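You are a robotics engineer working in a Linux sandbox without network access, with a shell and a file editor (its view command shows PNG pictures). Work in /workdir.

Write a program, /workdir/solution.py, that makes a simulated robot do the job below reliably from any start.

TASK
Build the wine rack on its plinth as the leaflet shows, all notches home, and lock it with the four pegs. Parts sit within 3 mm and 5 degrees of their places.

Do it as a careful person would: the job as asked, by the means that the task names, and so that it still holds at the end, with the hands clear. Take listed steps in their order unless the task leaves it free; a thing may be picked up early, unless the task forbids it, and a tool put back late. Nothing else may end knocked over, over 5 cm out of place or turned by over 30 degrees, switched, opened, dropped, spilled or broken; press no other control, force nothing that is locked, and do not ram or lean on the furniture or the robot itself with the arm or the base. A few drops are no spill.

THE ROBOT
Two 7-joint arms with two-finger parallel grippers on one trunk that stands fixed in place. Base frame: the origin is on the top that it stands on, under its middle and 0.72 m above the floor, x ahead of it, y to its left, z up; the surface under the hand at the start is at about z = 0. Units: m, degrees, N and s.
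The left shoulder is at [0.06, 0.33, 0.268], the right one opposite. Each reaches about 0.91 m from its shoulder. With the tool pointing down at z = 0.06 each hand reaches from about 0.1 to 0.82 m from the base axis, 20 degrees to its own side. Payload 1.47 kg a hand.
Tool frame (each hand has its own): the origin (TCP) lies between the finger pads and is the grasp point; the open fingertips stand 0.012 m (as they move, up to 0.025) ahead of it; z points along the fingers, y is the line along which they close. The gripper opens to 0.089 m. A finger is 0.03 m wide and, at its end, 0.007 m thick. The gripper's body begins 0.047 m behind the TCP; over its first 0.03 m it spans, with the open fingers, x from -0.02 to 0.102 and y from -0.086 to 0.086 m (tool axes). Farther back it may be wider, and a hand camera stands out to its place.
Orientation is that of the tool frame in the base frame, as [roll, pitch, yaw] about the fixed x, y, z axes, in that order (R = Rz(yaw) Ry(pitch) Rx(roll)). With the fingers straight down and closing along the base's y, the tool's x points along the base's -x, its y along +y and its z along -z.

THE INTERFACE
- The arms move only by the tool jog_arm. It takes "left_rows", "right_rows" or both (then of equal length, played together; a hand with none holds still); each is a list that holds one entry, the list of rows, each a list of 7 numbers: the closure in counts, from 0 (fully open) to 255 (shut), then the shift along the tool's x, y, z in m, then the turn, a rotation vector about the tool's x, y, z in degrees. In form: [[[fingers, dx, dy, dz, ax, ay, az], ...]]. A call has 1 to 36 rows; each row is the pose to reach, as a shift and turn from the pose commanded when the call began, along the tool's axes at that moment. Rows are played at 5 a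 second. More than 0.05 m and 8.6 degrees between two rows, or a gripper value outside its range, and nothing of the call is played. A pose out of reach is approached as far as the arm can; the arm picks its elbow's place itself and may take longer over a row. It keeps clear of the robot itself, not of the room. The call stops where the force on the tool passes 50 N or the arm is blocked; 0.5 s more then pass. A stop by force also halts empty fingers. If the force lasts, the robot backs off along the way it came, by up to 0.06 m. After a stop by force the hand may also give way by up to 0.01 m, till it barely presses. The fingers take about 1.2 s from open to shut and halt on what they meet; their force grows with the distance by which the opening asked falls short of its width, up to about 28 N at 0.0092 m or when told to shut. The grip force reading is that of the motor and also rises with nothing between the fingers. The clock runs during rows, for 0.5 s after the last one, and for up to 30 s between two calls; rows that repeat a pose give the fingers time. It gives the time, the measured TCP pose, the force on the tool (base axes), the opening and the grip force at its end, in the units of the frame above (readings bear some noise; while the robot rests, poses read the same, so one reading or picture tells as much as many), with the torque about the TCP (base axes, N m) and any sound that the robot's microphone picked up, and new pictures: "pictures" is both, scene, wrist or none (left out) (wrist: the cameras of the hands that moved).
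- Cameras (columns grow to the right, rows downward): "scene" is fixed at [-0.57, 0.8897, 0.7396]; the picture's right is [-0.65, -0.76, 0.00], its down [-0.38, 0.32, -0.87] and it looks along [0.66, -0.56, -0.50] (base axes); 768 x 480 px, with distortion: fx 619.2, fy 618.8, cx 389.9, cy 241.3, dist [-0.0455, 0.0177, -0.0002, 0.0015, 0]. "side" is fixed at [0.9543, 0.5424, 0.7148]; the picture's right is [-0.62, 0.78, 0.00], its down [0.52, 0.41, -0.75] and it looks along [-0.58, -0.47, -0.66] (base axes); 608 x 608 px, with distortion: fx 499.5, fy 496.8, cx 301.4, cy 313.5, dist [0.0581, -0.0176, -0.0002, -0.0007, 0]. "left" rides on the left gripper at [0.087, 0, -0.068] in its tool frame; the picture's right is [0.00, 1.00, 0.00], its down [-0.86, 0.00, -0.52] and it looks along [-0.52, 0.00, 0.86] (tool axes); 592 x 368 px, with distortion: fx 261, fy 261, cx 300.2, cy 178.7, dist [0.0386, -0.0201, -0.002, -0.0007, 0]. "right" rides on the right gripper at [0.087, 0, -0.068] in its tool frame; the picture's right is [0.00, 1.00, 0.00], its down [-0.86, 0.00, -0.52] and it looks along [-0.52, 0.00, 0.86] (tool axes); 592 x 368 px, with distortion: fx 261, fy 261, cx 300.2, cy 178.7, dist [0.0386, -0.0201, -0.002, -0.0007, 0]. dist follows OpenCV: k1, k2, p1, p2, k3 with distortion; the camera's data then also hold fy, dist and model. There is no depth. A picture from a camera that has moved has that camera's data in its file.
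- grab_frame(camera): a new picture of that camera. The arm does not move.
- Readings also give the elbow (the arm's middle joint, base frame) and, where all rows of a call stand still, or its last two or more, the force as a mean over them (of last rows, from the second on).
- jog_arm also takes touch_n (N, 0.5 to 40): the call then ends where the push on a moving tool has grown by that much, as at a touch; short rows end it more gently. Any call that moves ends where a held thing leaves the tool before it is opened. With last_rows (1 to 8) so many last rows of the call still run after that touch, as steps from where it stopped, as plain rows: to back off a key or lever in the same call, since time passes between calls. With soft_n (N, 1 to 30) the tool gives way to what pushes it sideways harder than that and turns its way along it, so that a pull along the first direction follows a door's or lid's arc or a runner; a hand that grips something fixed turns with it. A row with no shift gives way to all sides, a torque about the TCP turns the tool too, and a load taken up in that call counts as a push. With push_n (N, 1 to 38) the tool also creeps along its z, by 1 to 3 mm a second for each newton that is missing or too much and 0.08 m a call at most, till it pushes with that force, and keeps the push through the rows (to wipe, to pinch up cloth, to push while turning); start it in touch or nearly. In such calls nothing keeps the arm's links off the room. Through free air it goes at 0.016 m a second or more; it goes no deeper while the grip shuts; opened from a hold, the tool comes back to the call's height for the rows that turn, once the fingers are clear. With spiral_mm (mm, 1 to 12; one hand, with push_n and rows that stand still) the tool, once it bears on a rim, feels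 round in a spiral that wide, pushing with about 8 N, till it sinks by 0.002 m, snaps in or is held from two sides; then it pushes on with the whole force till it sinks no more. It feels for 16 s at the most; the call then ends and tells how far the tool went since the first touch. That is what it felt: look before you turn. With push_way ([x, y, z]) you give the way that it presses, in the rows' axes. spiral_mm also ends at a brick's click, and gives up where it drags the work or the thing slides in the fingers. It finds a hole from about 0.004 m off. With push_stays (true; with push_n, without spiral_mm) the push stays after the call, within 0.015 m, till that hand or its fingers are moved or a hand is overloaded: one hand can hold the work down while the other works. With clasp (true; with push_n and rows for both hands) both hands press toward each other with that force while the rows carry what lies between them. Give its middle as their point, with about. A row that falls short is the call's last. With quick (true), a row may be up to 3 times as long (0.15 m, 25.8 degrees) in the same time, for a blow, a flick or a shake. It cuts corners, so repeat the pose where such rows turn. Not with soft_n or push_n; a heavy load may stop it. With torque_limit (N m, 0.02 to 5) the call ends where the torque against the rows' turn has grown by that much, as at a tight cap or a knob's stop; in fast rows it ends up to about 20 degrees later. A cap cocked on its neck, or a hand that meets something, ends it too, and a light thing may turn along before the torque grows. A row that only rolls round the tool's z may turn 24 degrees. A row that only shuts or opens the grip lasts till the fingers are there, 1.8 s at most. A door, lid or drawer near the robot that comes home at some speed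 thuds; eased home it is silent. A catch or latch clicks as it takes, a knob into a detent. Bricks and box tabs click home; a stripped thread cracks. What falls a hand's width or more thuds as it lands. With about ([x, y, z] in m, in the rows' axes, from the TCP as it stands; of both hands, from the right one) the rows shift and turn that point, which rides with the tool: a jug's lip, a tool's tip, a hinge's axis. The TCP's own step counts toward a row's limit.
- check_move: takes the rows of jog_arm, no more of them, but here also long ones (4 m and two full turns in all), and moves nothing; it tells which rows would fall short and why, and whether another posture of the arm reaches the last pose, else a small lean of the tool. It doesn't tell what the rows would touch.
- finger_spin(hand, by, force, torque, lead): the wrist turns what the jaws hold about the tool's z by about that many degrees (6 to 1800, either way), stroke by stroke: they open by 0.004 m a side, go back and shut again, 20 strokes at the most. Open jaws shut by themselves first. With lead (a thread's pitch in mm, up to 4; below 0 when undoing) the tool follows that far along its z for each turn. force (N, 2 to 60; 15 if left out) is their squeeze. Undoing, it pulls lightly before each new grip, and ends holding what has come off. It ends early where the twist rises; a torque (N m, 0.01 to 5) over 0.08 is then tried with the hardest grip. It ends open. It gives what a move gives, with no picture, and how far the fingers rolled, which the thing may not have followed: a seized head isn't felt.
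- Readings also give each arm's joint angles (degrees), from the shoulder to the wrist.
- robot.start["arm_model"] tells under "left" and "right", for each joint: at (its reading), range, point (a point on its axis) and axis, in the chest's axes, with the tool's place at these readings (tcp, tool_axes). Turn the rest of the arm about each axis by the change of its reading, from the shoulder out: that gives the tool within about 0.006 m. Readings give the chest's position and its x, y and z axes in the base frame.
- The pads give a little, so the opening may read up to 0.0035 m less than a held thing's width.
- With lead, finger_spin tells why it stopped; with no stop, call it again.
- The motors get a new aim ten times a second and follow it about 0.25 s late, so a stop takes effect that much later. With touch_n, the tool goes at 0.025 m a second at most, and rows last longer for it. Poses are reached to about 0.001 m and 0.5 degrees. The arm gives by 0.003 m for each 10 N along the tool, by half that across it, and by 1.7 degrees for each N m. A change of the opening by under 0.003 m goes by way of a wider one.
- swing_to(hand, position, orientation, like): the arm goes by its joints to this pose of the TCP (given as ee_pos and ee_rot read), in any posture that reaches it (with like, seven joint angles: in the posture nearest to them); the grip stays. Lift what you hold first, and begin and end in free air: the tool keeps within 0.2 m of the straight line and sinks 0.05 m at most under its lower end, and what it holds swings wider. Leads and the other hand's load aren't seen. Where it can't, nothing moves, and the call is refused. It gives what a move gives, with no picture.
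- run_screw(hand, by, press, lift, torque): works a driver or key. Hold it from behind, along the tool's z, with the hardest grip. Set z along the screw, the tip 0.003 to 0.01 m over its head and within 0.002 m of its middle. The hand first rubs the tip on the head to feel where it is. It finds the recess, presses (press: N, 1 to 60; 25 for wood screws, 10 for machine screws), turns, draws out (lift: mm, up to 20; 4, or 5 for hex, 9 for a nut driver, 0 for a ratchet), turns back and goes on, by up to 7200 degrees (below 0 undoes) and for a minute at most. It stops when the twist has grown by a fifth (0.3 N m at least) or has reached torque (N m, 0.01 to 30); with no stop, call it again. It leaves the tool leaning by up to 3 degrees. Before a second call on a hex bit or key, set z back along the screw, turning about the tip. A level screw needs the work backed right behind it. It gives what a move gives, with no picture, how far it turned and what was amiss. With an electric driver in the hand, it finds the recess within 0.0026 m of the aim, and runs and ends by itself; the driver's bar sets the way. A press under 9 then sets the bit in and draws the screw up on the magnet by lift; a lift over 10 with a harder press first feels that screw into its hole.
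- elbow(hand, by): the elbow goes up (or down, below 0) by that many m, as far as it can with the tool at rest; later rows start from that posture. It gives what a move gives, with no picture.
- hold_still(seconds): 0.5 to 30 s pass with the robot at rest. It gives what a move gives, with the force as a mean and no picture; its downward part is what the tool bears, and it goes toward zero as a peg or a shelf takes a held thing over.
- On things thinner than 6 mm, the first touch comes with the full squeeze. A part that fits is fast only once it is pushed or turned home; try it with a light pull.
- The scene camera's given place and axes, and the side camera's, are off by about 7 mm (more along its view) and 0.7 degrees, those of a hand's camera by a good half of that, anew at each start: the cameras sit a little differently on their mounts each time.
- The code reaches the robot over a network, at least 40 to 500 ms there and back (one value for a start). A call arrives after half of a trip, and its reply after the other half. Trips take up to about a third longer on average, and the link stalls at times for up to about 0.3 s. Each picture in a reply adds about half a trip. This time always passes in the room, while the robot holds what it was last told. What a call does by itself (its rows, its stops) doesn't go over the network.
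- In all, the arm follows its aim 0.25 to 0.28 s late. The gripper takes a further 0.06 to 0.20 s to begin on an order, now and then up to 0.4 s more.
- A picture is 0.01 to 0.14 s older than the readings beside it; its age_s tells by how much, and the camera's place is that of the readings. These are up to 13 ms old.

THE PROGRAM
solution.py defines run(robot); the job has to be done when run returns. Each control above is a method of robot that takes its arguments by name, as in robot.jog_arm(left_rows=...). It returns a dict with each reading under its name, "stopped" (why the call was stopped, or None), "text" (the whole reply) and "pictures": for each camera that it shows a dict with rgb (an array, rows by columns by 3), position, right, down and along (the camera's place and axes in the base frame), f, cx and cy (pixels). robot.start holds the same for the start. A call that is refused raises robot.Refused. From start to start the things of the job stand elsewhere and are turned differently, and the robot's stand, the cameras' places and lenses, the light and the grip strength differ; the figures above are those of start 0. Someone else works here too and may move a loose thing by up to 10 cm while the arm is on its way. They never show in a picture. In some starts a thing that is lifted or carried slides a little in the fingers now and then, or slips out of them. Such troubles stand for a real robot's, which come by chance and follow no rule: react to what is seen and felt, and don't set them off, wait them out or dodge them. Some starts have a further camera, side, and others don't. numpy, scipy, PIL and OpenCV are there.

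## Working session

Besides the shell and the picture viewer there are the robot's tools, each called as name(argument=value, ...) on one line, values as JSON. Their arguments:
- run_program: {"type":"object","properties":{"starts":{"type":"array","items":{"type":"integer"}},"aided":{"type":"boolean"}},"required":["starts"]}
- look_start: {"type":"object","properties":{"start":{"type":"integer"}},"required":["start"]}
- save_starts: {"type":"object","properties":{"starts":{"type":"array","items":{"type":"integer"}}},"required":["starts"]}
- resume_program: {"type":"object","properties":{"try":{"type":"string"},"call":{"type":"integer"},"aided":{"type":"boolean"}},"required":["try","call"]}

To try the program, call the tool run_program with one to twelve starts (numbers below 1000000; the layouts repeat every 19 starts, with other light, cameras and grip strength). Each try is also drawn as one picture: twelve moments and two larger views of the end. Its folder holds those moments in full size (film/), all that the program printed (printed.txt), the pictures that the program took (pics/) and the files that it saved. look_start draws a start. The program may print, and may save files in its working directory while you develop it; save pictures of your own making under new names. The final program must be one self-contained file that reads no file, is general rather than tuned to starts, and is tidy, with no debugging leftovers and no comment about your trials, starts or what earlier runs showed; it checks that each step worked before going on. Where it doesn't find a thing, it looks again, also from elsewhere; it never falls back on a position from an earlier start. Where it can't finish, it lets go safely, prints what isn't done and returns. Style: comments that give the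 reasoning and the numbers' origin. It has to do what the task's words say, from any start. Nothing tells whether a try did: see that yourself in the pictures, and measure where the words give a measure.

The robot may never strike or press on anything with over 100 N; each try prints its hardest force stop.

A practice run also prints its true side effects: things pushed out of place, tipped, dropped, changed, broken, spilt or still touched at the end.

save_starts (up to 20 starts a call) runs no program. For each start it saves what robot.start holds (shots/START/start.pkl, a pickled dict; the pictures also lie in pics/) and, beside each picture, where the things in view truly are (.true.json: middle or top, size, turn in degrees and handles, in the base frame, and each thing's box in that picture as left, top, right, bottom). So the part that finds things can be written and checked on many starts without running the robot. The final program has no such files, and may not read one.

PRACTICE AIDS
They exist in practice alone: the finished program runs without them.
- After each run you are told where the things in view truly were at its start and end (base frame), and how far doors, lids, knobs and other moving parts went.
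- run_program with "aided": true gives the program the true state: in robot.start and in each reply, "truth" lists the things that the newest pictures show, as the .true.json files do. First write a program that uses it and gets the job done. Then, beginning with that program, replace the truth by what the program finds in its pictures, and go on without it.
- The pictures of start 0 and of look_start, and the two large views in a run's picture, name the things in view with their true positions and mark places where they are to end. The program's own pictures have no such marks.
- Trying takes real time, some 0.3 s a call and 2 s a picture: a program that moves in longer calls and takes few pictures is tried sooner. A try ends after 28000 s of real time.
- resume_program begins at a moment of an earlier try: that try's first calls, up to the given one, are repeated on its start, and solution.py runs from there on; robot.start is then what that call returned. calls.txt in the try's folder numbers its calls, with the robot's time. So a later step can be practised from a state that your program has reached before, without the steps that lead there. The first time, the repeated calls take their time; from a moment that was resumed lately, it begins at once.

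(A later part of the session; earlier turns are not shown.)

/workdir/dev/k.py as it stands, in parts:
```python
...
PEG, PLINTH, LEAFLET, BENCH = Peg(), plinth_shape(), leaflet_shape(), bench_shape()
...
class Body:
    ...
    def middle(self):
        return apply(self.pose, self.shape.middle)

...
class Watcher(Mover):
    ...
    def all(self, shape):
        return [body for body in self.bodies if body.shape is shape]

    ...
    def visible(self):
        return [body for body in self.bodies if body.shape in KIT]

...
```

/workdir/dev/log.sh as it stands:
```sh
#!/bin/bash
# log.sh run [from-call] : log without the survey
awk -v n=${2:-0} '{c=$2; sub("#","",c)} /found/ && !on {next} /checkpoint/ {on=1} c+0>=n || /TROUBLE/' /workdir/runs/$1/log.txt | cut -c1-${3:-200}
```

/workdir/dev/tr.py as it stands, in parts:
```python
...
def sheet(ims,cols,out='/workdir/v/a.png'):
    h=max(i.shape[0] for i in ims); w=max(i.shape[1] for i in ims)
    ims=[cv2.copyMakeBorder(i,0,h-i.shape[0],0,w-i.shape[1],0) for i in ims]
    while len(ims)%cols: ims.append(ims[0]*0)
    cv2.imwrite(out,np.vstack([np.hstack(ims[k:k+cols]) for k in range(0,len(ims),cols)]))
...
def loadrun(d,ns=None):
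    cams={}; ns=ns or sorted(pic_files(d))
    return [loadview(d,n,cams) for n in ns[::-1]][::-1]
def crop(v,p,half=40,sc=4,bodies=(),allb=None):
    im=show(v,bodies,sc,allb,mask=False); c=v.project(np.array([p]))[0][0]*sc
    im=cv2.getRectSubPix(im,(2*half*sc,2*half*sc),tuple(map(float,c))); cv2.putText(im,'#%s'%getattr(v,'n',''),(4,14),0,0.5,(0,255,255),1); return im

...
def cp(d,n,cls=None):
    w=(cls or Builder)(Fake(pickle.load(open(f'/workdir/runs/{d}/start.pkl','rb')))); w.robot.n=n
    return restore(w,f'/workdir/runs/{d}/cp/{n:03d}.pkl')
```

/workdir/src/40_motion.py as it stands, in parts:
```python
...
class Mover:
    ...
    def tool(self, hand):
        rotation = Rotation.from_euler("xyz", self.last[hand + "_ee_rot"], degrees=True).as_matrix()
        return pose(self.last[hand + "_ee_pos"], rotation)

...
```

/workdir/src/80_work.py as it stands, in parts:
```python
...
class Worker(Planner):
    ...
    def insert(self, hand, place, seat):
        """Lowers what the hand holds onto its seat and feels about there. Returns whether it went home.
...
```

run_program(starts=[33,34,35,36,37,57,58,40,48,42,43,47])

```text
start 33: the program ran to its end; ended at 1026 s after 596 calls; force stops 0; side effects: none; picture: runs/022_start33/film.png
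truly, at the start (base frame, m): rack plinth middle [0.404, 0.146, 0.011], turned 25.0 degrees; notched runner middle [0.684, 0.465, 0.021], turned 90.0 degrees; notched runner middle [0.642, 0.465, 0.021], turned 90.0 degrees; scalloped rail middle [0.676, -0.24, 0.028], turned 90.0 degrees; scalloped rail middle [0.634, -0.24, 0.028], turned 90.0 degrees; side panel middle [0.431, 0.387, 0.059], turned 180.0 degrees; side panel middle [0.431, 0.439, 0.059], turned 180.0 degrees; scalloped rail middle [0.592, -0.24, 0.028], turned 90.0 degrees; scalloped rail middle [0.415, -0.228, 0.022], turned -94.0 degrees; side panel middle [0.431, 0.491, 0.059], turned 180.0 degrees; side panel middle [0.431, 0.543, 0.059], turned 180.0 degrees; scalloped rail middle [0.508, -0.24, 0.028], turned 90.0 degrees; scalloped rail middle [0.466, -0.24, 0.028], turned 90.0 degrees; dark top bar middle [0.8, 0.375, 0.017], turned -149.0 degrees; dark top bar middle [0.823, 0.214, 0.017], turned 164.0 degrees; locking peg middle [0.675, 0.022, 0.007], turned -29.0 degrees
truly, at the end (base frame, m): rack plinth middle [0.404, 0.146, 0.011], turned 25.0 degrees; notched runner middle [0.539, 0.208, 0.028], turned 115.0 degrees; notched runner middle [0.27, 0.084, 0.028], turned 115.0 degrees; scalloped rail middle [0.378, 0.205, 0.152], turned 25.0 degrees; scalloped rail middle [0.432, 0.087, 0.152], turned 25.0 degrees; side panel middle [0.271, 0.084, 0.098], turned 115.0 degrees; side panel middle [0.27, 0.085, 0.206], turned 115.0 degrees; scalloped rail middle [0.378, 0.206, 0.26], turned 24.0 degrees; scalloped rail middle [0.432, 0.087, 0.26], turned -156.0 degrees; side panel middle [0.54, 0.207, 0.206], turned 115.0 degrees; side panel middle [0.54, 0.208, 0.098], turned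 115.0 degrees; scalloped rail middle [0.378, 0.205, 0.044], turned 25.0 degrees; scalloped rail middle [0.432, 0.087, 0.044], turned -155.0 degrees; dark top bar middle [0.27, 0.085, 0.278], turned 114.0 degrees; dark top bar middle [0.539, 0.208, 0.278], turned -66.0 degrees; locking peg middle [0.296, 0.026, 0.282], turned -110.0 degrees
The rack is built and pegged.
18 1025.9 98

start 34: the program ran to its end; ended at 1142 s after 657 calls; force stops 0; side effects: none; picture: runs/022_start34/film.png
truly, at the start (base frame, m): rack plinth middle [0.508, -0.204, 0.011], turned -1.0 degrees; notched runner middle [0.058, -0.193, 0.015], turned 166.0 degrees; notched runner middle [0.324, -0.631, 0.015], turned -9.0 degrees; scalloped rail middle [0.224, 0.24, 0.028], turned -90.0 degrees; scalloped rail middle [0.266, 0.24, 0.028], turned -90.0 degrees; side panel middle [0.469, -0.387, 0.059], turned 0.0 degrees; side panel middle [0.469, -0.439, 0.059], turned 0.0 degrees; scalloped rail middle [0.308, 0.24, 0.028], turned -90.0 degrees; scalloped rail middle [0.35, 0.24, 0.028], turned -90.0 degrees; side panel middle [0.469, -0.491, 0.059], turned 0.0 degrees; side panel middle [0.469, -0.543, 0.059], turned 0.0 degrees; scalloped rail middle [0.392, 0.24, 0.028], turned -90.0 degrees; scalloped rail middle [0.475, 0.094, 0.022], turned -90.0 degrees; dark top bar middle [0.3, -0.465, 0.023], turned -90.0 degrees; dark top bar middle [0.281, -0.146, 0.017], turned -75.0 degrees; locking peg middle [0.132, -0.122, 0.007], turned -152.0 degrees
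truly, at the end (base frame, m): rack plinth middle [0.508, -0.204, 0.011], turned -1.0 degrees; notched runner middle [0.657, -0.206, 0.028], turned -91.0 degrees; notched runner middle [0.361, -0.201, 0.028], turned 89.0 degrees; scalloped rail middle [0.511, -0.139, 0.26], turned 179.0 degrees; scalloped rail middle [0.511, -0.139, 0.152], turned 179.0 degrees; side panel middle [0.657, -0.207, 0.098], turned -91.0 degrees; side panel middle [0.361, -0.201, 0.206], turned 89.0 degrees; scalloped rail middle [0.508, -0.269, 0.152], turned 179.0 degrees; scalloped rail middle [0.508, -0.268, 0.044], turned 179.0 degrees; side panel middle [0.657, -0.207, 0.206], turned -91.0 degrees; side panel middle [0.361, -0.2, 0.098], turned -91.0 degrees; scalloped rail middle [0.51, -0.138, 0.044], turned 179.0 degrees; scalloped rail middle [0.508, -0.269, 0.26], turned -1.0 degrees; dark top bar middle [0.362, -0.2, 0.278], turned 89.0 degrees; dark top bar middle [0.658, -0.207, 0.278], turned 89.0 degrees; locking peg middle [0.363, -0.136, 0.282], turned -46.0 degrees
Setback: the fingers did not get to the peg at (0.591, -0.036, 0.006): stopped in row 5 (right hand): the arm was blocked (forearm on something outside); the commanded pose is now the measured one
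The rack is built and pegged.
18 1142.3 182

start 35: the program ran to its end; ended at 1371 s after 696 calls; force stops 0; side effects: none; picture: runs/022_start35/film.png
truly, at the start (base frame, m): rack plinth middle [0.536, 0.15, 0.011], turned 90.0 degrees; notched runner middle [0.761, 0.445, 0.019], turned -4.0 degrees; notched runner middle [0.711, 0.491, 0.02], turned 9.0 degrees; scalloped rail middle [0.676, -0.24, 0.028], turned 90.0 degrees; scalloped rail middle [0.634, -0.24, 0.028], turned 90.0 degrees; side panel middle [0.431, 0.387, 0.059], turned 180.0 degrees; side panel middle [0.431, 0.439, 0.059], turned 180.0 degrees; scalloped rail middle [0.592, -0.24, 0.028], turned 90.0 degrees; scalloped rail middle [0.55, -0.24, 0.028], turned 90.0 degrees; side panel middle [0.431, 0.491, 0.059], turned 180.0 degrees; side panel middle [0.431, 0.543, 0.059], turned 180.0 degrees; scalloped rail middle [0.508, -0.24, 0.028], turned 90.0 degrees; scalloped rail middle [0.801, -0.281, 0.022], turned -114.0 degrees; dark top bar middle [0.6, 0.465, 0.023], turned 90.0 degrees; dark top bar middle [0.804, 0.234, 0.017], turned -87.0 degrees; locking peg middle [0.851, 0.037, 0.007], turned -114.0 degrees
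truly, at the end (base frame, m): rack plinth middle [0.536, 0.15, 0.011], turned 90.0 degrees; notched runner middle [0.535, 0.297, 0.028], turned 0.0 degrees; notched runner middle [0.536, 0.001, 0.028], turned 180.0 degrees; scalloped rail middle [0.6, 0.149, 0.152], turned 90.0 degrees; scalloped rail middle [0.47, 0.149, 0.26], turned 90.0 degrees; side panel middle [0.535, 0.001, 0.098], turned 180.0 degrees; side panel middle [0.535, 0.297, 0.206], turned 180.0 degrees; scalloped rail middle [0.47, 0.149, 0.152], turned 90.0 degrees; scalloped rail middle [0.6, 0.149, 0.044], turned -90.0 degrees; side panel middle [0.534, 0.0, 0.206], turned 180.0 degrees; side panel middle [0.535, 0.297, 0.098], turned 180.0 degrees; scalloped rail middle [0.47, 0.149, 0.044], turned 90.0 degrees; scalloped rail middle [0.6, 0.148, 0.26], turned -90.0 degrees; dark top bar middle [0.535, 0.296, 0.278], turned 180.0 degrees; dark top bar middle [0.534, 0.0, 0.278], turned 0.0 degrees; locking peg middle [0.47, 0.0, 0.282], turned 56.0 degrees
Setback: the peg at (0.237, 0.139, 0.007) is not where it was put
Setback: no way to bring a peg to its place
Setback: no way to bring a peg to its place
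Setback: no way to bring a peg to its place
Setback: no way to bring a peg to its place
Setback: no way to bring a peg to its place
Setback: no way to bring a peg to its place
Setback: no way to bring a peg to its place
Setback: no way to bring a peg to its place
Setback: no way to bring a peg to its place
GAVE UP no way to bring a peg to its place
Not built in: 1 x peg
17 1370.9 348

start 36: the program ran to its end; ended at 1174 s after 471 calls; force stops 0; side effects: none; picture: runs/022_start36/film.png
truly, at the start (base frame, m): rack plinth middle [0.513, -0.281, 0.011], turned 157.0 degrees; notched runner middle [0.216, -0.565, 0.021], turned -90.0 degrees; notched runner middle [0.142, -0.537, 0.015], turned -80.0 degrees; scalloped rail middle [0.224, 0.14, 0.028], turned -90.0 degrees; scalloped rail middle [0.266, 0.14, 0.028], turned -90.0 degrees; side panel middle [0.469, -0.487, 0.059], turned 0.0 degrees; side panel middle [0.469, -0.539, 0.059], turned 0.0 degrees; scalloped rail middle [0.308, 0.14, 0.028], turned -90.0 degrees; scalloped rail middle [0.35, 0.14, 0.028], turned -90.0 degrees; side panel middle [0.469, -0.591, 0.059], turned 0.0 degrees; side panel middle [0.469, -0.643, 0.059], turned 0.0 degrees; scalloped rail middle [0.392, 0.14, 0.028], turned -90.0 degrees; scalloped rail middle [0.434, 0.14, 0.028], turned -90.0 degrees; dark top bar middle [0.3, -0.565, 0.023], turned -90.0 degrees; dark top bar middle [0.611, -0.695, 0.017], turned -6.0 degrees; locking peg middle [0.165, -0.314, 0.007], turned 44.0 degrees
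truly, at the end (base frame, m): rack plinth middle [0.513, -0.281, 0.011], turned 157.0 degrees; notched runner middle [0.216, -0.565, 0.021], turned -90.0 degrees; notched runner middle [0.142, -0.537, 0.015], turned -80.0 degrees; scalloped rail middle [0.224, 0.14, 0.028], turned -90.0 degrees; scalloped rail middle [0.266, 0.14, 0.028], turned -90.0 degrees; side panel middle [0.469, -0.487, 0.059], turned 0.0 degrees; side panel middle [0.469, -0.539, 0.059], turned 0.0 degrees; scalloped rail middle [0.308, 0.14, 0.028], turned -90.0 degrees; scalloped rail middle [0.35, 0.14, 0.028], turned -90.0 degrees; side panel middle [0.469, -0.591, 0.059], turned 0.0 degrees; side panel middle [0.469, -0.643, 0.059], turned 0.0 degrees; scalloped rail middle [0.392, 0.14, 0.028], turned -90.0 degrees; scalloped rail middle [0.434, 0.14, 0.028], turned -90.0 degrees; dark top bar middle [0.3, -0.565, 0.023], turned -90.0 degrees; dark top bar middle [0.611, -0.695, 0.017], turned -6.0 degrees; locking peg middle [0.165, -0.314, 0.007], turned 44.0 degrees
Setback: the peg at (0.165, -0.315, 0.006) is not where it was
Setback: the peg at (0.165, -0.314, 0.008) is not where it was
Setback: the peg at (0.165, -0.314, 0.008) is not where it was
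Setback: the fingers did not get to the peg at (0.166, -0.313, 0.008): stopped in row 6 (left hand): the force on the tool changed by as much as was asked; the commanded pose now lies on the row's line, as far along as the tool got
Setback: the peg at (0.165, -0.314, 0.008) is not where it was
Setback: the peg at (0.165, -0.314, 0.008) is not where it was
Setback: the peg at (0.165, -0.314, 0.007) is not where it was
Setback: the peg at (0.165, -0.314, 0.008) is not where it was
Setback: the peg at (0.165, -0.314, 0.008) is not where it was
GAVE UP the peg at (0.165, -0.314, 0.007) is not where it was
Not built in: 2 x runner, 6 x rail, 4 x side panel, 2 x top bar, 4 x peg
0 1173.4 397

start 37: the program ran to its end; ended at 1119 s after 656 calls; force stops 0; side effects: none; picture: runs/022_start37/film.png
truly, at the start (base frame, m): rack plinth middle [0.443, -0.164, 0.011], turned -168.0 degrees; notched runner middle [0.839, 0.154, 0.015], turned 135.0 degrees; notched runner middle [0.692, 0.115, 0.021], turned 90.0 degrees; scalloped rail middle [0.726, -0.59, 0.028], turned 90.0 degrees; scalloped rail middle [0.684, -0.59, 0.028], turned 90.0 degrees; side panel middle [0.481, 0.037, 0.059], turned 180.0 degrees; side panel middle [0.481, 0.089, 0.059], turned 180.0 degrees; scalloped rail middle [0.642, -0.59, 0.028], turned 90.0 degrees; scalloped rail middle [0.872, -0.462, 0.022], turned -111.0 degrees; side panel middle [0.481, 0.141, 0.059], turned 180.0 degrees; side panel middle [0.481, 0.193, 0.059], turned 180.0 degrees; scalloped rail middle [0.558, -0.59, 0.028], turned 90.0 degrees; scalloped rail middle [0.476, -0.568, 0.022], turned 95.0 degrees; dark top bar middle [0.65, 0.115, 0.023], turned 90.0 degrees; dark top bar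 middle [0.615, 0.26, 0.017], turned 160.0 degrees; locking peg middle [0.685, -0.062, 0.007], turned 34.0 degrees
truly, at the end (base frame, m): rack plinth middle [0.443, -0.164, 0.011], turned -168.0 degrees; notched runner middle [0.588, -0.135, 0.028], turned 102.0 degrees; notched runner middle [0.298, -0.195, 0.028], turned 102.0 degrees; scalloped rail middle [0.457, -0.229, 0.152], turned 12.0 degrees; scalloped rail middle [0.43, -0.102, 0.152], turned 12.0 degrees; side panel middle [0.299, -0.195, 0.098], turned -78.0 degrees; side panel middle [0.588, -0.135, 0.098], turned 102.0 degrees; scalloped rail middle [0.457, -0.228, 0.26], turned 12.0 degrees; scalloped rail middle [0.431, -0.101, 0.26], turned -168.0 degrees; side panel middle [0.588, -0.135, 0.206], turned 102.0 degrees; side panel middle [0.299, -0.195, 0.206], turned 102.0 degrees; scalloped rail middle [0.457, -0.229, 0.044], turned 12.0 degrees; scalloped rail middle [0.43, -0.102, 0.044], turned 12.0 degrees; dark top bar middle [0.299, -0.194, 0.278], turned 102.0 degrees; dark top bar middle [0.589, -0.135, 0.278], turned -78.0 degrees; locking peg middle [0.602, -0.198, 0.282], turned -153.0 degrees
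The rack is built and pegged.
18 1118.5 140

start 57: the program ran to its end; ended at 1115 s after 597 calls; force stops 0; side effects: none; picture: runs/022_start57/film.png
truly, at the start (base frame, m): rack plinth middle [0.38, -0.03, 0.011], turned -90.0 degrees; notched runner middle [0.057, -0.163, 0.015], turned -91.0 degrees; notched runner middle [0.332, -0.564, 0.015], turned 158.0 degrees; scalloped rail middle [0.18, 0.304, 0.022], turned -89.0 degrees; scalloped rail middle [0.266, 0.34, 0.028], turned -90.0 degrees; side panel middle [0.469, -0.287, 0.059], turned 0.0 degrees; side panel middle [0.469, -0.339, 0.059], turned 0.0 degrees; scalloped rail middle [0.308, 0.34, 0.028], turned -90.0 degrees; scalloped rail middle [0.35, 0.34, 0.028], turned -90.0 degrees; side panel middle [0.469, -0.391, 0.059], turned 0.0 degrees; side panel middle [0.469, -0.443, 0.059], turned 0.0 degrees; scalloped rail middle [0.392, 0.34, 0.028], turned -90.0 degrees; scalloped rail middle [0.434, 0.34, 0.028], turned -90.0 degrees; dark top bar middle [0.3, -0.365, 0.023], turned -90.0 degrees; dark top bar middle [0.342, -0.365, 0.023], turned -90.0 degrees; locking peg middle [0.089, 0.177, 0.007], turned 160.0 degrees
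truly, at the end (base frame, m): rack plinth middle [0.38, -0.03, 0.011], turned -90.0 degrees; notched runner middle [0.38, -0.178, 0.028], turned -180.0 degrees; notched runner middle [0.379, 0.118, 0.028], turned -180.0 degrees; scalloped rail middle [0.313, -0.031, 0.26], turned -90.0 degrees; scalloped rail middle [0.443, -0.03, 0.26], turned -90.0 degrees; side panel middle [0.379, -0.179, 0.206], turned 0.0 degrees; side panel middle [0.379, -0.179, 0.098], turned 0.0 degrees; scalloped rail middle [0.313, -0.031, 0.152], turned -90.0 degrees; scalloped rail middle [0.443, -0.03, 0.152], turned 90.0 degrees; side panel middle [0.377, 0.117, 0.206], turned -180.0 degrees; side panel middle [0.378, 0.117, 0.098], turned -180.0 degrees; scalloped rail middle [0.444, -0.03, 0.044], turned -90.0 degrees; scalloped rail middle [0.314, -0.031, 0.044], turned -90.0 degrees; dark top bar middle [0.377, 0.117, 0.278], turned 0.0 degrees; dark top bar middle [0.379, -0.179, 0.278], turned -179.0 degrees; locking peg middle [0.444, -0.178, 0.282], turned -165.0 degrees
The rack is built and pegged.
18 1115.1 101

start 58: the program ran to its end; ended at 1003 s after 603 calls; force stops 0; side effects: none; picture: runs/022_start58/film.png
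truly, at the start (base frame, m): rack plinth middle [0.415, 0.192, 0.011], turned -14.0 degrees; notched runner middle [0.73, 0.398, 0.015], turned 91.0 degrees; notched runner middle [0.545, 0.62, 0.015], turned 173.0 degrees; scalloped rail middle [0.676, -0.24, 0.028], turned 90.0 degrees; scalloped rail middle [0.804, -0.171, 0.022], turned -109.0 degrees; side panel middle [0.431, 0.387, 0.059], turned 180.0 degrees; side panel middle [0.431, 0.439, 0.059], turned 180.0 degrees; scalloped rail middle [0.592, -0.24, 0.028], turned 90.0 degrees; scalloped rail middle [0.55, -0.24, 0.028], turned 90.0 degrees; side panel middle [0.431, 0.491, 0.059], turned 180.0 degrees; side panel middle [0.431, 0.543, 0.059], turned 180.0 degrees; scalloped rail middle [0.508, -0.24, 0.028], turned 90.0 degrees; scalloped rail middle [0.466, -0.24, 0.028], turned 90.0 degrees; dark top bar middle [0.6, 0.465, 0.023], turned 90.0 degrees; dark top bar middle [0.826, 0.239, 0.017], turned -105.0 degrees; locking peg middle [0.393, -0.01, 0.007], turned 137.0 degrees
truly, at the end (base frame, m): rack plinth middle [0.415, 0.192, 0.011], turned -14.0 degrees; notched runner middle [0.558, 0.157, 0.028], turned 76.0 degrees; notched runner middle [0.271, 0.229, 0.028], turned 76.0 degrees; scalloped rail middle [0.399, 0.129, 0.26], turned 166.0 degrees; scalloped rail middle [0.43, 0.255, 0.26], turned 166.0 degrees; side panel middle [0.271, 0.228, 0.206], turned -104.0 degrees; side panel middle [0.558, 0.156, 0.206], turned 76.0 degrees; scalloped rail middle [0.431, 0.256, 0.152], turned 166.0 degrees; scalloped rail middle [0.399, 0.13, 0.152], turned 166.0 degrees; side panel middle [0.271, 0.229, 0.098], turned -104.0 degrees; side panel middle [0.558, 0.157, 0.098], turned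 -104.0 degrees; scalloped rail middle [0.399, 0.13, 0.044], turned -14.0 degrees; scalloped rail middle [0.431, 0.256, 0.044], turned -14.0 degrees; dark top bar middle [0.271, 0.228, 0.278], turned 76.0 degrees; dark top bar middle [0.558, 0.156, 0.278], turned -104.0 degrees; locking peg middle [0.542, 0.093, 0.282], turned -173.0 degrees
The rack is built and pegged.
18 1002.5 116

start 40: the program ran to its end; ended at 1206 s after 636 calls; force stops 0; side effects: none; picture: runs/022_start40/film.png
truly, at the start (base frame, m): rack plinth middle [0.488, -0.18, 0.011], turned -155.0 degrees; notched runner middle [0.096, -0.549, 0.015], turned 62.0 degrees; notched runner middle [0.153, -0.331, 0.015], turned 100.0 degrees; scalloped rail middle [0.224, 0.24, 0.028], turned -90.0 degrees; scalloped rail middle [0.266, 0.24, 0.028], turned -90.0 degrees; side panel middle [0.469, -0.387, 0.059], turned 0.0 degrees; side panel middle [0.469, -0.439, 0.059], turned 0.0 degrees; scalloped rail middle [0.308, 0.24, 0.028], turned -90.0 degrees; scalloped rail middle [0.35, 0.24, 0.028], turned -90.0 degrees; side panel middle [0.469, -0.491, 0.059], turned 0.0 degrees; side panel middle [0.469, -0.543, 0.059], turned 0.0 degrees; scalloped rail middle [0.392, 0.24, 0.028], turned -90.0 degrees; scalloped rail middle [0.434, 0.24, 0.028], turned -90.0 degrees; dark top bar middle [0.3, -0.465, 0.023], turned -90.0 degrees; dark top bar middle [0.384, -0.663, 0.017], turned -157.0 degrees; locking peg middle [0.157, 0.086, 0.007], turned -17.0 degrees
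truly, at the end (base frame, m): rack plinth middle [0.488, -0.18, 0.011], turned -155.0 degrees; notched runner middle [0.623, -0.118, 0.028], turned 115.0 degrees; notched runner middle [0.354, -0.243, 0.028], turned -65.0 degrees; scalloped rail middle [0.461, -0.121, 0.152], turned -155.0 degrees; scalloped rail middle [0.461, -0.12, 0.26], turned -155.0 degrees; side panel middle [0.623, -0.117, 0.098], turned -65.0 degrees; side panel middle [0.354, -0.241, 0.206], turned 115.0 degrees; scalloped rail middle [0.516, -0.238, 0.26], turned -155.0 degrees; scalloped rail middle [0.516, -0.239, 0.152], turned -155.0 degrees; side panel middle [0.623, -0.117, 0.206], turned 115.0 degrees; side panel middle [0.354, -0.242, 0.098], turned 115.0 degrees; scalloped rail middle [0.516, -0.239, 0.044], turned 25.0 degrees; scalloped rail middle [0.461, -0.121, 0.044], turned 25.0 degrees; dark top bar middle [0.354, -0.241, 0.278], turned -65.0 degrees; dark top bar middle [0.623, -0.117, 0.278], turned 115.0 degrees; locking peg middle [0.327, -0.182, 0.282], turned 9.0 degrees
The rack is built and pegged.
18 1206.2 113

start 48: the program ran to its end; ended at 321 s after 169 calls; force stops 0; side effects: none; picture: runs/022_start48/film.png
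truly, at the start (base frame, m): rack plinth middle [0.534, -0.142, 0.011], turned 177.0 degrees; notched runner middle [0.171, -0.263, 0.015], turned -1.0 degrees; notched runner middle [0.258, -0.465, 0.021], turned -90.0 degrees; scalloped rail middle [0.224, 0.24, 0.028], turned -90.0 degrees; scalloped rail middle [0.266, 0.24, 0.028], turned -90.0 degrees; side panel middle [0.469, -0.387, 0.059], turned 0.0 degrees; side panel middle [0.469, -0.439, 0.059], turned 0.0 degrees; scalloped rail middle [0.308, 0.24, 0.028], turned -90.0 degrees; scalloped rail middle [0.35, 0.24, 0.028], turned -90.0 degrees; side panel middle [0.469, -0.491, 0.059], turned 0.0 degrees; side panel middle [0.469, -0.543, 0.059], turned 0.0 degrees; scalloped rail middle [0.392, 0.24, 0.028], turned -90.0 degrees; scalloped rail middle [0.434, 0.24, 0.028], turned -90.0 degrees; dark top bar middle [0.3, -0.465, 0.023], turned -90.0 degrees; dark top bar middle [0.342, -0.465, 0.023], turned -90.0 degrees; locking peg middle [0.153, 0.208, 0.007], turned -34.0 degrees
truly, at the end (base frame, m): rack plinth middle [0.534, -0.142, 0.011], turned 177.0 degrees; notched runner middle [0.096, 0.073, 0.015], turned -30.0 degrees; notched runner middle [0.386, -0.134, 0.028], turned -93.0 degrees; scalloped rail middle [0.224, 0.24, 0.028], turned -90.0 degrees; scalloped rail middle [0.266, 0.24, 0.028], turned -90.0 degrees; side panel middle [0.469, -0.387, 0.059], turned 0.0 degrees; side panel middle [0.469, -0.439, 0.059], turned 0.0 degrees; scalloped rail middle [0.308, 0.24, 0.028], turned -90.0 degrees; scalloped rail middle [0.35, 0.24, 0.028], turned -90.0 degrees; side panel middle [0.469, -0.491, 0.059], turned 0.0 degrees; side panel middle [0.469, -0.543, 0.059], turned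 0.0 degrees; scalloped rail middle [0.392, 0.24, 0.028], turned -90.0 degrees; scalloped rail middle [0.434, 0.24, 0.028], turned -90.0 degrees; dark top bar middle [0.3, -0.465, 0.023], turned -90.0 degrees; dark top bar middle [0.342, -0.465, 0.023], turned -90.0 degrees; locking peg middle [0.153, 0.208, 0.007], turned -34.0 degrees
Setback: the runner is not seen in the hand
Setback: the runner is not seen in the hand
Setback: the runner is not seen in the hand
Setback: the runner is not seen in the hand
Setback: the runner is not seen in the hand
Setback: the runner is not seen in the hand
Setback: the runner is not seen in the hand
Setback: the runner is not seen in the hand
Setback: the runner is not seen in the hand
GAVE UP the runner is not seen in the hand
Not built in: 1 x runner, 6 x rail, 4 x side panel, 2 x top bar, 4 x peg
1 320.6 92

start 42: the program ran to its end; ended at 1291 s after 732 calls; force stops 0; side effects: none; picture: runs/022_start42/film.png
truly, at the start (base frame, m): rack plinth middle [0.464, -0.048, 0.011], turned -28.0 degrees; notched runner middle [0.475, -0.527, 0.015], turned 163.0 degrees; notched runner middle [0.094, -0.243, 0.015], turned -168.0 degrees; scalloped rail middle [0.204, 0.284, 0.029], turned -95.0 degrees; scalloped rail middle [0.266, 0.34, 0.028], turned -90.0 degrees; side panel middle [0.469, -0.287, 0.059], turned 0.0 degrees; side panel middle [0.469, -0.339, 0.059], turned 0.0 degrees; scalloped rail middle [0.308, 0.34, 0.028], turned -90.0 degrees; scalloped rail middle [0.35, 0.34, 0.028], turned -90.0 degrees; side panel middle [0.469, -0.391, 0.059], turned 0.0 degrees; side panel middle [0.469, -0.443, 0.059], turned 0.0 degrees; scalloped rail middle [0.392, 0.34, 0.028], turned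 -90.0 degrees; scalloped rail middle [0.434, 0.34, 0.028], turned -90.0 degrees; dark top bar middle [0.3, -0.365, 0.023], turned -90.0 degrees; dark top bar middle [0.196, -0.496, 0.017], turned -30.0 degrees; locking peg middle [0.479, 0.172, 0.007], turned -22.0 degrees
truly, at the end (base frame, m): rack plinth middle [0.464, -0.048, 0.011], turned -28.0 degrees; notched runner middle [0.333, 0.021, 0.028], turned -118.0 degrees; notched runner middle [0.595, -0.117, 0.028], turned 62.0 degrees; scalloped rail middle [0.496, 0.009, 0.26], turned -28.0 degrees; scalloped rail middle [0.435, -0.106, 0.26], turned -28.0 degrees; side panel middle [0.595, -0.118, 0.098], turned -118.0 degrees; side panel middle [0.334, 0.021, 0.098], turned 62.0 degrees; scalloped rail middle [0.496, 0.009, 0.152], turned -28.0 degrees; scalloped rail middle [0.434, -0.105, 0.152], turned 152.0 degrees; side panel middle [0.596, -0.118, 0.206], turned 62.0 degrees; side panel middle [0.335, 0.021, 0.206], turned 62.0 degrees; scalloped rail middle [0.495, 0.009, 0.044], turned -28.0 degrees; scalloped rail middle [0.434, -0.106, 0.044], turned -28.0 degrees; dark top bar middle [0.335, 0.022, 0.278], turned 62.0 degrees; dark top bar middle [0.597, -0.118, 0.278], turned -118.0 degrees; locking peg middle [0.626, -0.06, 0.282], turned -17.0 degrees
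Setback: the rail at (0.204, 0.284, 0.029) is caught on something
Setback: the rail at (0.207, 0.285, 0.029) is caught on something
The rack is built and pegged.
18 1291.4 142

start 43: the program ran to its end; ended at 1428 s after 804 calls; force stops 0; side effects: none; picture: runs/022_start43/film.png
truly, at the start (base frame, m): rack plinth middle [0.363, 0.14, 0.011], turned -90.0 degrees; notched runner middle [0.566, -0.305, 0.015], turned -177.0 degrees; notched runner middle [0.258, -0.165, 0.021], turned -90.0 degrees; scalloped rail middle [0.224, 0.54, 0.028], turned -90.0 degrees; scalloped rail middle [0.266, 0.54, 0.028], turned -90.0 degrees; side panel middle [0.469, -0.087, 0.059], turned 0.0 degrees; side panel middle [0.469, -0.139, 0.059], turned 0.0 degrees; scalloped rail middle [0.308, 0.54, 0.028], turned -90.0 degrees; scalloped rail middle [0.35, 0.54, 0.028], turned -90.0 degrees; side panel middle [0.469, -0.191, 0.059], turned 0.0 degrees; side panel middle [0.469, -0.243, 0.059], turned 0.0 degrees; scalloped rail middle [0.392, 0.54, 0.028], turned -90.0 degrees; scalloped rail middle [0.434, 0.54, 0.028], turned -90.0 degrees; dark top bar middle [0.3, -0.165, 0.023], turned -90.0 degrees; dark top bar middle [0.123, -0.085, 0.017], turned 96.0 degrees; locking peg middle [0.015, 0.443, 0.007], turned 50.0 degrees
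truly, at the end (base frame, m): rack plinth middle [0.363, 0.14, 0.011], turned -90.0 degrees; notched runner middle [0.363, 0.288, 0.028], turned 180.0 degrees; notched runner middle [0.362, -0.008, 0.028], turned 0.0 degrees; scalloped rail middle [0.298, 0.139, 0.26], turned 90.0 degrees; scalloped rail middle [0.428, 0.139, 0.26], turned -90.0 degrees; side panel middle [0.363, -0.009, 0.098], turned 180.0 degrees; side panel middle [0.363, 0.287, 0.098], turned 0.0 degrees; scalloped rail middle [0.428, 0.139, 0.152], turned -90.0 degrees; scalloped rail middle [0.298, 0.139, 0.152], turned -90.0 degrees; side panel middle [0.363, -0.009, 0.206], turned -180.0 degrees; side panel middle [0.363, 0.287, 0.206], turned 0.0 degrees; scalloped rail middle [0.298, 0.14, 0.044], turned -90.0 degrees; scalloped rail middle [0.428, 0.139, 0.044], turned -90.0 degrees; dark top bar middle [0.363, 0.287, 0.278], turned 180.0 degrees; dark top bar middle [0.362, -0.009, 0.278], turned -180.0 degrees; locking peg middle [0.428, -0.009, 0.282], turned -134.0 degrees
Setback: the rail at (0.307, 0.541, 0.100) slipped out of the left hand
Setback: the top bar at (0.124, -0.084, 0.065) slipped out of the left hand
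Setback: the peg at (0.102, -0.102, 0.007) is not where it was put
The rack is built and pegged.
18 1427.8 285

start 47: the program ran to its end; ended at 1086 s after 664 calls; force stops 0; side effects: none; picture: runs/022_start47/film.png
truly, at the start (base frame, m): rack plinth middle [0.32, 0.161, 0.011], turned -95.0 degrees; notched runner middle [0.642, 0.527, 0.02], turned -90.0 degrees; notched runner middle [0.576, 0.171, 0.015], turned 11.0 degrees; scalloped rail middle [0.676, -0.24, 0.028], turned 90.0 degrees; scalloped rail middle [0.819, -0.152, 0.022], turned 112.0 degrees; side panel middle [0.431, 0.387, 0.059], turned 180.0 degrees; side panel middle [0.431, 0.439, 0.059], turned 180.0 degrees; scalloped rail middle [0.592, -0.24, 0.028], turned 90.0 degrees; scalloped rail middle [0.55, -0.24, 0.028], turned 90.0 degrees; side panel middle [0.431, 0.491, 0.059], turned 180.0 degrees; side panel middle [0.431, 0.543, 0.059], turned 180.0 degrees; scalloped rail middle [0.414, -0.303, 0.022], turned -89.0 degrees; scalloped rail middle [0.466, -0.24, 0.028], turned 90.0 degrees; dark top bar middle [0.817, 0.308, 0.017], turned -77.0 degrees; dark top bar middle [0.557, 0.531, 0.022], turned 92.0 degrees; locking peg middle [0.659, 0.296, 0.007], turned -22.0 degrees
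truly, at the end (base frame, m): rack plinth middle [0.32, 0.161, 0.011], turned -95.0 degrees; notched runner middle [0.307, 0.014, 0.028], turned 175.0 degrees; notched runner middle [0.335, 0.309, 0.028], turned -5.0 degrees; scalloped rail middle [0.256, 0.167, 0.152], turned 85.0 degrees; scalloped rail middle [0.256, 0.166, 0.26], turned 85.0 degrees; side panel middle [0.307, 0.013, 0.206], turned -5.0 degrees; side panel middle [0.335, 0.308, 0.098], turned 175.0 degrees; scalloped rail middle [0.257, 0.167, 0.044], turned 85.0 degrees; scalloped rail middle [0.386, 0.155, 0.152], turned 85.0 degrees; side panel middle [0.335, 0.308, 0.206], turned 175.0 degrees; side panel middle [0.307, 0.013, 0.098], turned 174.0 degrees; scalloped rail middle [0.385, 0.154, 0.26], turned 85.0 degrees; scalloped rail middle [0.386, 0.155, 0.044], turned -95.0 degrees; dark top bar middle [0.335, 0.308, 0.278], turned -5.0 degrees; dark top bar middle [0.307, 0.013, 0.278], turned -5.0 degrees; locking peg middle [0.27, 0.313, 0.282], turned -50.0 degrees
Setback: the fingers did not get to the peg at (0.723, 0.055, 0.007): stopped in row 4 (left hand): the force on the tool changed by as much as was asked; the commanded pose now lies on the row's line, as far along as the tool got
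Setback: the fingers did not get to the peg at (0.723, 0.056, 0.006): stopped in row 4 (left hand): the force on the tool changed by as much as was asked; the commanded pose now lies on the row's line, as far along as the tool got
The rack is built and pegged.
18 1086.5 158
```

```bash
cd /workdir && grep -n "found peg" runs/022_start36/log.txt | head -8; dev/log.sh 022_start36 0 190 | grep -v review | head -60
```

```text
17:  82.1 #51 found peg block at (0.214, -0.250, 0.016) 0.627 0.783 443
21:  82.1 #51 found peg at (0.108, -0.171, 0.007) 0.767 0.704 284
22:  82.1 #51 found peg at (0.102, 0.035, 0.007) 0.764 0.710 348
23:  82.1 #51 found peg at (0.049, -0.081, 0.009) 0.756 0.677 247
24:  82.1 #51 found peg at (0.165, -0.314, 0.007) 0.699 0.635 298
30: 196.5 #98 found peg at (0.165, -0.314, 0.008) 0.755 0.650 177
98: 310.0 #140 found peg at (0.165, -0.314, 0.008) 0.753 0.647 177
145: 407.4 #181 found peg at (0.165, -0.314, 0.008) 0.756 0.664 179
 139.7 #76 == checkpoint 0 cpu 22
 139.7 #76 take left peg at (0.165, -0.315, 0.006) 23.093 (-3.1 -25.2 3.0 | 117.14 -61.78 139.66) 0.027 (173.8 -324.1 7.9 | -83.01 -0.97 -137.11)
 167.3 #81   measure peg 0.608 14 0.553 (-0.2 -0.0 -0.4 | -0.04 2.30 -0.28)
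       TROUBLE the peg at (0.165, -0.315, 0.006) is not where it was
 167.3 #81 == checkpoint 0 cpu 35
 196.5 #98 found peg at (0.165, -0.314, 0.008) 0.755 0.650 177
 237.9 #118 tumbled rail 40 0.704 0.684 1205 0.634 (224.1 140.3 5.5 | -0.03 -0.02 -90.03)
 237.9 #118   way up [0.685 0.427]
 237.9 #118 found rail at (0.224, 0.140, 0.028) 0.684 0.677 1225
 237.9 #118 tumbled rail 40 0.528 0.629 989 0.603 (265.6 140.3 5.5 | -0.77 -0.01 -90.01)
 237.9 #118   way up [0.633 0.336]
 237.9 #118 found rail at (0.266, 0.140, 0.028) 0.629 0.608 1113
 237.9 #118 == checkpoint 0 cpu 66
 237.9 #118 take left peg at (0.165, -0.314, 0.008) 22.987 (-3.3 -25.0 1.6 | 111.89 -63.73 143.93) 0.027 (174.0 -323.7 9.0 | -86.10 -0.57 -138.35)
 278.7 #123   measure peg 0.675 14 0.612 (-0.0 0.0 -0.0 | -0.03 1.59 -0.11)
       TROUBLE the peg at (0.165, -0.314, 0.008) is not where it was
 278.7 #123 == checkpoint 0 cpu 77
 310.0 #140 found peg at (0.165, -0.314, 0.008) 0.753 0.647 177
 348.2 #159 tumbled rail 40 0.694 0.688 1199 0.639 (224.1 140.2 5.4 | 0.09 0.03 89.97)
 348.2 #159   way up [0.694 0.430]
 348.2 #159 found rail at (0.224, 0.140, 0.027) 0.688 0.681 1215
 348.2 #159 == checkpoint 0 cpu 95
 348.2 #159 take left peg at (0.165, -0.314, 0.008) 22.969 (-3.8 -24.9 1.4 | 110.95 -64.03 143.51) 0.027 (173.8 -323.5 8.6 | -86.61 0.68 -138.22)
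 376.8 #164   measure peg 0.664 14 0.603 (-0.0 0.0 -0.2 | 0.04 2.47 -0.14)
       TROUBLE the peg at (0.165, -0.314, 0.008) is not where it was
 376.8 #164 == checkpoint 0 cpu 106
 407.4 #181 found peg at (0.165, -0.314, 0.008) 0.756 0.664 179
 446.1 #199 tumbled rail 40 0.700 0.690 1197 0.644 (224.1 140.1 5.3 | -0.00 0.05 89.97)
 446.1 #199   way up [0.694 0.425]
 446.1 #199 found rail at (0.224, 0.140, 0.027) 0.690 0.682 1218
 446.1 #199 == checkpoint 0 cpu 126
 446.1 #199 take left peg at (0.165, -0.314, 0.008) 22.997 (-3.3 -25.0 1.8 | 112.35 -63.58 143.55) 0.027 (173.8 -323.8 8.6 | -85.85 -0.60 -138.19)
 476.8 #204   measure peg 0.620 15 0.532 (-0.5 0.0 -0.3 | -0.04 2.70 -0.20)
 478.6 #206   measure peg 0.624 21 0.524 (-0.1 0.1 -0.1 | -0.05 2.52 -0.18)
 481.2 #207   down stopped in row 6 (left hand): the force on the tool changed by as much as was asked; the commanded pose now lies on the row's line, as far along as the tool got (0.1 -0.2 
       TROUBLE the fingers did not get to the peg at (0.166, -0.313, 0.008): stopped in row 6 (left hand): the force on the tool changed by as much as was asked; the commanded pose now lies 
 481.2 #207 == checkpoint 0 cpu 138
 514.0 #225 found peg at (0.165, -0.314, 0.008) 0.761 0.661 179
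 556.3 #244 tumbled rail 40 0.672 0.681 1201 0.632 (224.1 140.3 5.5 | -0.06 -0.05 -90.00)
 556.3 #244   way up [0.683 0.419]
 556.3 #244 found rail at (0.224, 0.140, 0.027) 0.681 0.676 1219
 556.3 #244 == checkpoint 0 cpu 162
 556.3 #244 take left peg at (0.165, -0.314, 0.008) 19.068 (-1.5 -22.4 9.3 | 114.84 -35.27 146.90) 0.034 (174.0 -323.8 8.9 | -85.50 -0.64 -138.15)
 595.4 #251   measure peg 0.770 7 0.643 (-0.1 0.0 0.3 | -0.00 0.22 -0.02)
       TROUBLE the peg at (0.165, -0.314, 0.008) is not where it was
 595.4 #251 == checkpoint 0 cpu 178
 627.0 #269 found peg at (0.165, -0.314, 0.008) 0.757 0.662 178
 627.0 #269 tumbled rail 4 0.141 0.551 79 0.394 (255.7 260.3 66.9 | 115.19 17.23 86.43)
 668.0 #288 tumbled rail 40 0.707 0.654 1116 0.640 (224.1 140.1 5.5 | 0.20 -0.06 -90.04)
 668.0 #288   way up [0.652 0.260]
 668.0 #288 found rail at (0.224, 0.140, 0.027) 0.654 0.642 1083
 668.0 #288 tumbled rail 40 0.538 0.666 1249 0.612 (266.1 140.1 5.5 | 0.25 -0.02 -90.04)
 668.0 #288   way up [0.658 0.403]
 668.0 #288 found rail at (0.266, 0.140, 0.028) 0.666 0.645 1320
 668.0 #288 == checkpoint 0 cpu 213
 668.0 #288 take left peg at (0.165, -0.314, 0.008) 19.069 (-2.0 -22.3 9.3 | 114.80 -35.30 145.67) 0.034 (173.9 -323.8 8.7 | -85.54 0.61 -137.94)
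 712.2 #295   measure peg 0.728 7 0.580 (0.1 0.0 0.0 | -0.00 0.01 -0.00)
       TROUBLE the peg at (0.165, -0.314, 0.008) is not where it was
 712.2 #295 == checkpoint 0 cpu 225
 744.2 #313 found peg at (0.165, -0.314, 0.007) 0.754 0.668 176
```

```bash
cd /workdir && dev/log.sh 022_start48 100 190 | grep -v review | head -50
```

```text
 221.2 #105   measure runner 0.742 71 0.690 (0.5 -0.6 -0.6 | -0.14 -0.37 0.23)
 222.8 #107   measure runner 0.743 131 0.693 (-0.1 -0.6 -0.4 | -0.16 -0.01 -0.21)
 227.1 #109   down None (0.4 -0.4 -0.2 | -0.16 0.15 -0.28) [0.7 0.7 0.5]
 228.6 #110   shut 0.018 27.700 (-0.4 -0.3 -1.1 | -0.31 -0.45 -0.19) [-0.3  0.1  0.9]
 230.0 #111   lift None 0.018 [ 0.4  0.1 -0.8] -0.120
 233.0 #112   lift None 0.018 [ 0.2 -0.9 -0.7] -0.039
 233.0 #112 == checkpoint 1 cpu 66
 233.0 #112 fit right runner (148.0 0.0 13.0 | 0.00 0.00 90.00) [  24.0275   32.9879    0.      103.0376  -40.5064   21.1054 -117.3776]
 245.3 #117   watched True [10.6 42.7 -0.1 46.3 29.  87.7 96.6]
 245.3 #119   measure plinth 0.627 159 0.590 (0.1 0.1 -0.1 | 0.00 -0.01 0.09)
 245.3 #119   measure runner 0.657 41 0.453 (-0.0 0.9 -13.2 | -0.55 0.02 -0.17)
 245.3 #119   measure runner 0.342 101 0.208 (-0.2 1.2 -1.4 | 1.51 0.20 0.09)
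       TROUBLE the runner is not seen in the hand
 245.3 #119 == checkpoint 1 cpu 69
 245.3 #119 fit right runner (148.0 0.0 13.0 | 0.00 -0.00 90.00) [  24.0424   33.0187    0.      103.0184  -40.4882   21.0574 -117.4603]
 250.3 #121   watched True [10.5 42.7 -0.1 46.4 29.  87.6 96.5]
 250.3 #123   measure plinth 0.610 160 0.567 (-0.1 -0.0 -0.2 | -0.00 -0.00 0.01)
 250.3 #123   measure runner 0.632 46 0.393 (0.1 1.8 -12.0 | 0.76 -0.15 -0.05)
 250.3 #123   measure runner 0.304 97 0.199 (0.1 0.7 -0.2 | 1.50 -0.08 0.06)
       TROUBLE the runner is not seen in the hand
 250.3 #123 == checkpoint 1 cpu 71
 250.3 #123 fit right runner (148.0 -0.0 13.0 | 0.00 0.00 90.00) [  24.0401   33.035     0.      103.0333  -40.5374   21.0275 -117.4224]
 255.5 #125   watched True [10.6 41.9 -0.3 47.7 29.1 87.  96.6]
 255.5 #127   measure plinth 0.608 167 0.545 (-0.4 0.1 0.0 | -0.00 -0.01 -0.04)
 255.5 #127   measure runner 0.674 45 0.449 (0.1 1.4 -11.9 | -0.01 -0.14 -0.11)
 255.5 #127   measure runner 0.333 112 0.189 (-0.1 -0.3 -0.9 | -0.79 0.05 -0.03)
       TROUBLE the runner is not seen in the hand
 255.5 #127 == checkpoint 1 cpu 74
 255.5 #127 fit right runner (148.0 -0.0 13.0 | 0.00 0.00 90.00) [  24.0611   32.985     0.      103.1003  -40.6295   21.0394 -117.2782]
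 260.7 #129   watched True [10.6 41.9 -0.3 47.7 29.1 87.  96.6]
 260.7 #131   measure plinth 0.616 167 0.567 (-0.0 0.0 0.0 | 0.00 -0.01 -0.01)
 260.7 #131   measure runner 0.662 45 0.441 (0.1 1.4 -12.0 | 0.16 -0.14 -0.08)
 260.7 #131   measure runner 0.345 110 0.196 (0.2 -0.3 -0.4 | -0.55 -0.21 -0.10)
       TROUBLE the runner is not seen in the hand
 260.7 #131 == checkpoint 1 cpu 76
 260.7 #131 fit right runner (148.0 -0.0 13.0 | 0.00 -0.00 90.00) [  24.061    32.9664    0.      103.119   -40.6644   21.0343 -117.2368]
 265.7 #133   watched True [10.6 41.9 -0.3 47.7 29.1 87.  96.6]
 265.7 #135   measure plinth 0.599 167 0.545 (-0.0 0.0 -0.0 | -0.01 -0.00 0.01)
 265.7 #135   measure runner 0.676 44 0.481 (0.1 1.7 -11.9 | 0.59 -0.11 -0.06)
 265.7 #135   measure runner 0.332 110 0.198 (-0.0 0.4 -0.5 | 0.74 -0.02 -0.08)
       TROUBLE the runner is not seen in the hand
 265.7 #135 == checkpoint 1 cpu 78
 265.7 #135 fit right runner (148.0 -0.0 13.0 | 0.00 0.00 90.00) [  24.0681   32.965     0.      103.1218  -40.6855   21.0372 -117.2209]
 271.0 #137   watched True [10.6 41.9 -0.3 47.7 29.1 87.  96.6]
 271.0 #139   measure plinth 0.605 167 0.553 (-0.0 -0.0 -0.0 | 0.00 -0.00 0.01)
 271.0 #139   measure runner 0.701 44 0.512 (0.1 1.5 -11.6 | 0.12 -0.13 -0.08)
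 271.0 #139   measure runner 0.352 107 0.200 (0.0 -0.3 -0.2 | -0.47 -0.07 -0.04)
       TROUBLE the runner is not seen in the hand
 271.0 #139 == checkpoint 1 cpu 81
 271.0 #139 fit right runner (148.0 0.0 13.0 | 0.00 0.00 90.00) [  24.0644   32.9538    0.      103.1415  -40.7018   21.0233 -117.212 ]
```

```bash
cd /workdir && dev/log.sh 022_start48 76 190 | head -30; python3 - <<'EOF'
import sys; sys.path.insert(0,'/workdir/dev')
from tr import *
vs=loadrun('runs/022_start48',[118,119]); w=cp('022_start48',119)
b=w.held['right'][0]; b.pose=vs[1].tool@w.held['right'][1]
ims=[crop(v,b.middle,110,3,[b],w.visible()) for v in vs]
vs=loadrun('runs/022_start36',[81,204,206,251]); w=cp('022_start36',76)
p=[b for b in w.all(PEG) if abs(b.middle[0]-0.165)<0.01][0]
ims2=[crop(v,p.middle,110,3,[p],w.visible()) for v in vs]
sheet(ims+ims2,3)
EOF
```

```text
 141.0 #76   down None (-0.8 0.1 -0.4 | -0.25 0.17 0.23) [ 0.1 -1.2  0.6]
 142.8 #77   shut 0.014 28.000 (-1.4 -0.4 -0.5 | -0.14 0.27 0.03) [ 0.6 -0.4 -0.9]
 144.1 #78   lift None 0.014 [ 0.1  0.1 -0.6] 0.020
 147.1 #79   lift None 0.014 [ 0.6  0.5 -0.4] 0.010
 147.1 #79 == checkpoint 0 cpu 19
 147.1 #79 fit right runner (-148.0 0.0 13.0 | 0.00 0.00 -90.00) [ 31.2066  -1.9438   0.     145.8517  -0.3022  36.2816 124.8656]
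 162.2 #85   watched True [ 85.5  11.5   3.1 128.5 -67.5  60.4 -47.7]
 162.2 #87   measure plinth 0.673 86 0.625 (-1.0 0.1 -0.1 | -0.03 -0.05 0.09)
 162.2 #87   measure runner 0.615 100 0.603 (0.9 0.1 1.1 | 0.11 0.47 0.05)
 162.2 #87   measure runner 0.590 138 0.566 (0.3 -0.5 -0.1 | 0.02 -0.28 -0.31)
 162.2 #87   in hand (1.2 0.0 35.5 | 180.00 -0.27 0.00) (2.4 0.4 34.5 | -179.87 -0.46 0.26)
 167.5 #90   creep (-0.1 0.1 10.1 | 0.13 -0.23 0.17) [-0.9  0.7 -0.1] [ 0.02 -0.01  0.02]
 169.9 #91   sink (0.2 0.2 0.6 | 0.13 -0.23 0.07) [ 0.7 -0.7  1.2] [ 0.    0.01 -0.02] True
 173.2 #95   measure plinth 0.668 297 0.648 (-0.2 -0.1 0.2 | 0.00 -0.08 -0.05)
 173.2 #95   measure runner 0.682 158 0.552 (0.1 0.0 0.3 | 0.13 -0.12 0.02)
 173.2 #95 == checkpoint 1 cpu 22
 173.2 #95 take right runner at (0.171, -0.263, 0.016) 32.737 (81.2 12.5 47.4 | 180.00 30.00 90.00) 0.023 (170.4 -263.4 0.6 | -0.46 0.47 -0.60)
 221.2 #105   measure runner 0.742 71 0.690 (0.5 -0.6 -0.6 | -0.14 -0.37 0.23)
 222.8 #107   measure runner 0.743 131 0.693 (-0.1 -0.6 -0.4 | -0.16 -0.01 -0.21)
 227.1 #109   down None (0.4 -0.4 -0.2 | -0.16 0.15 -0.28) [0.7 0.7 0.5]
 228.6 #110   shut 0.018 27.700 (-0.4 -0.3 -1.1 | -0.31 -0.45 -0.19) [-0.3  0.1  0.9]
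 230.0 #111   lift None 0.018 [ 0.4  0.1 -0.8] -0.120
 233.0 #112   lift None 0.018 [ 0.2 -0.9 -0.7] -0.039
 233.0 #112 == checkpoint 1 cpu 66
 233.0 #112 fit right runner (148.0 0.0 13.0 | 0.00 0.00 90.00) [  24.0275   32.9879    0.      103.0376  -40.5064   21.1054 -117.3776]
 245.3 #117   watched True [10.6 42.7 -0.1 46.3 29.  87.7 96.6]
 245.3 #119   measure plinth 0.627 159 0.590 (0.1 0.1 -0.1 | 0.00 -0.01 0.09)
 245.3 #119   measure runner 0.657 41 0.453 (-0.0 0.9 -13.2 | -0.55 0.02 -0.17)
 245.3 #119   measure runner 0.342 101 0.208 (-0.2 1.2 -1.4 | 1.51 0.20 0.09)
       TROUBLE the runner is not seen in the hand
```

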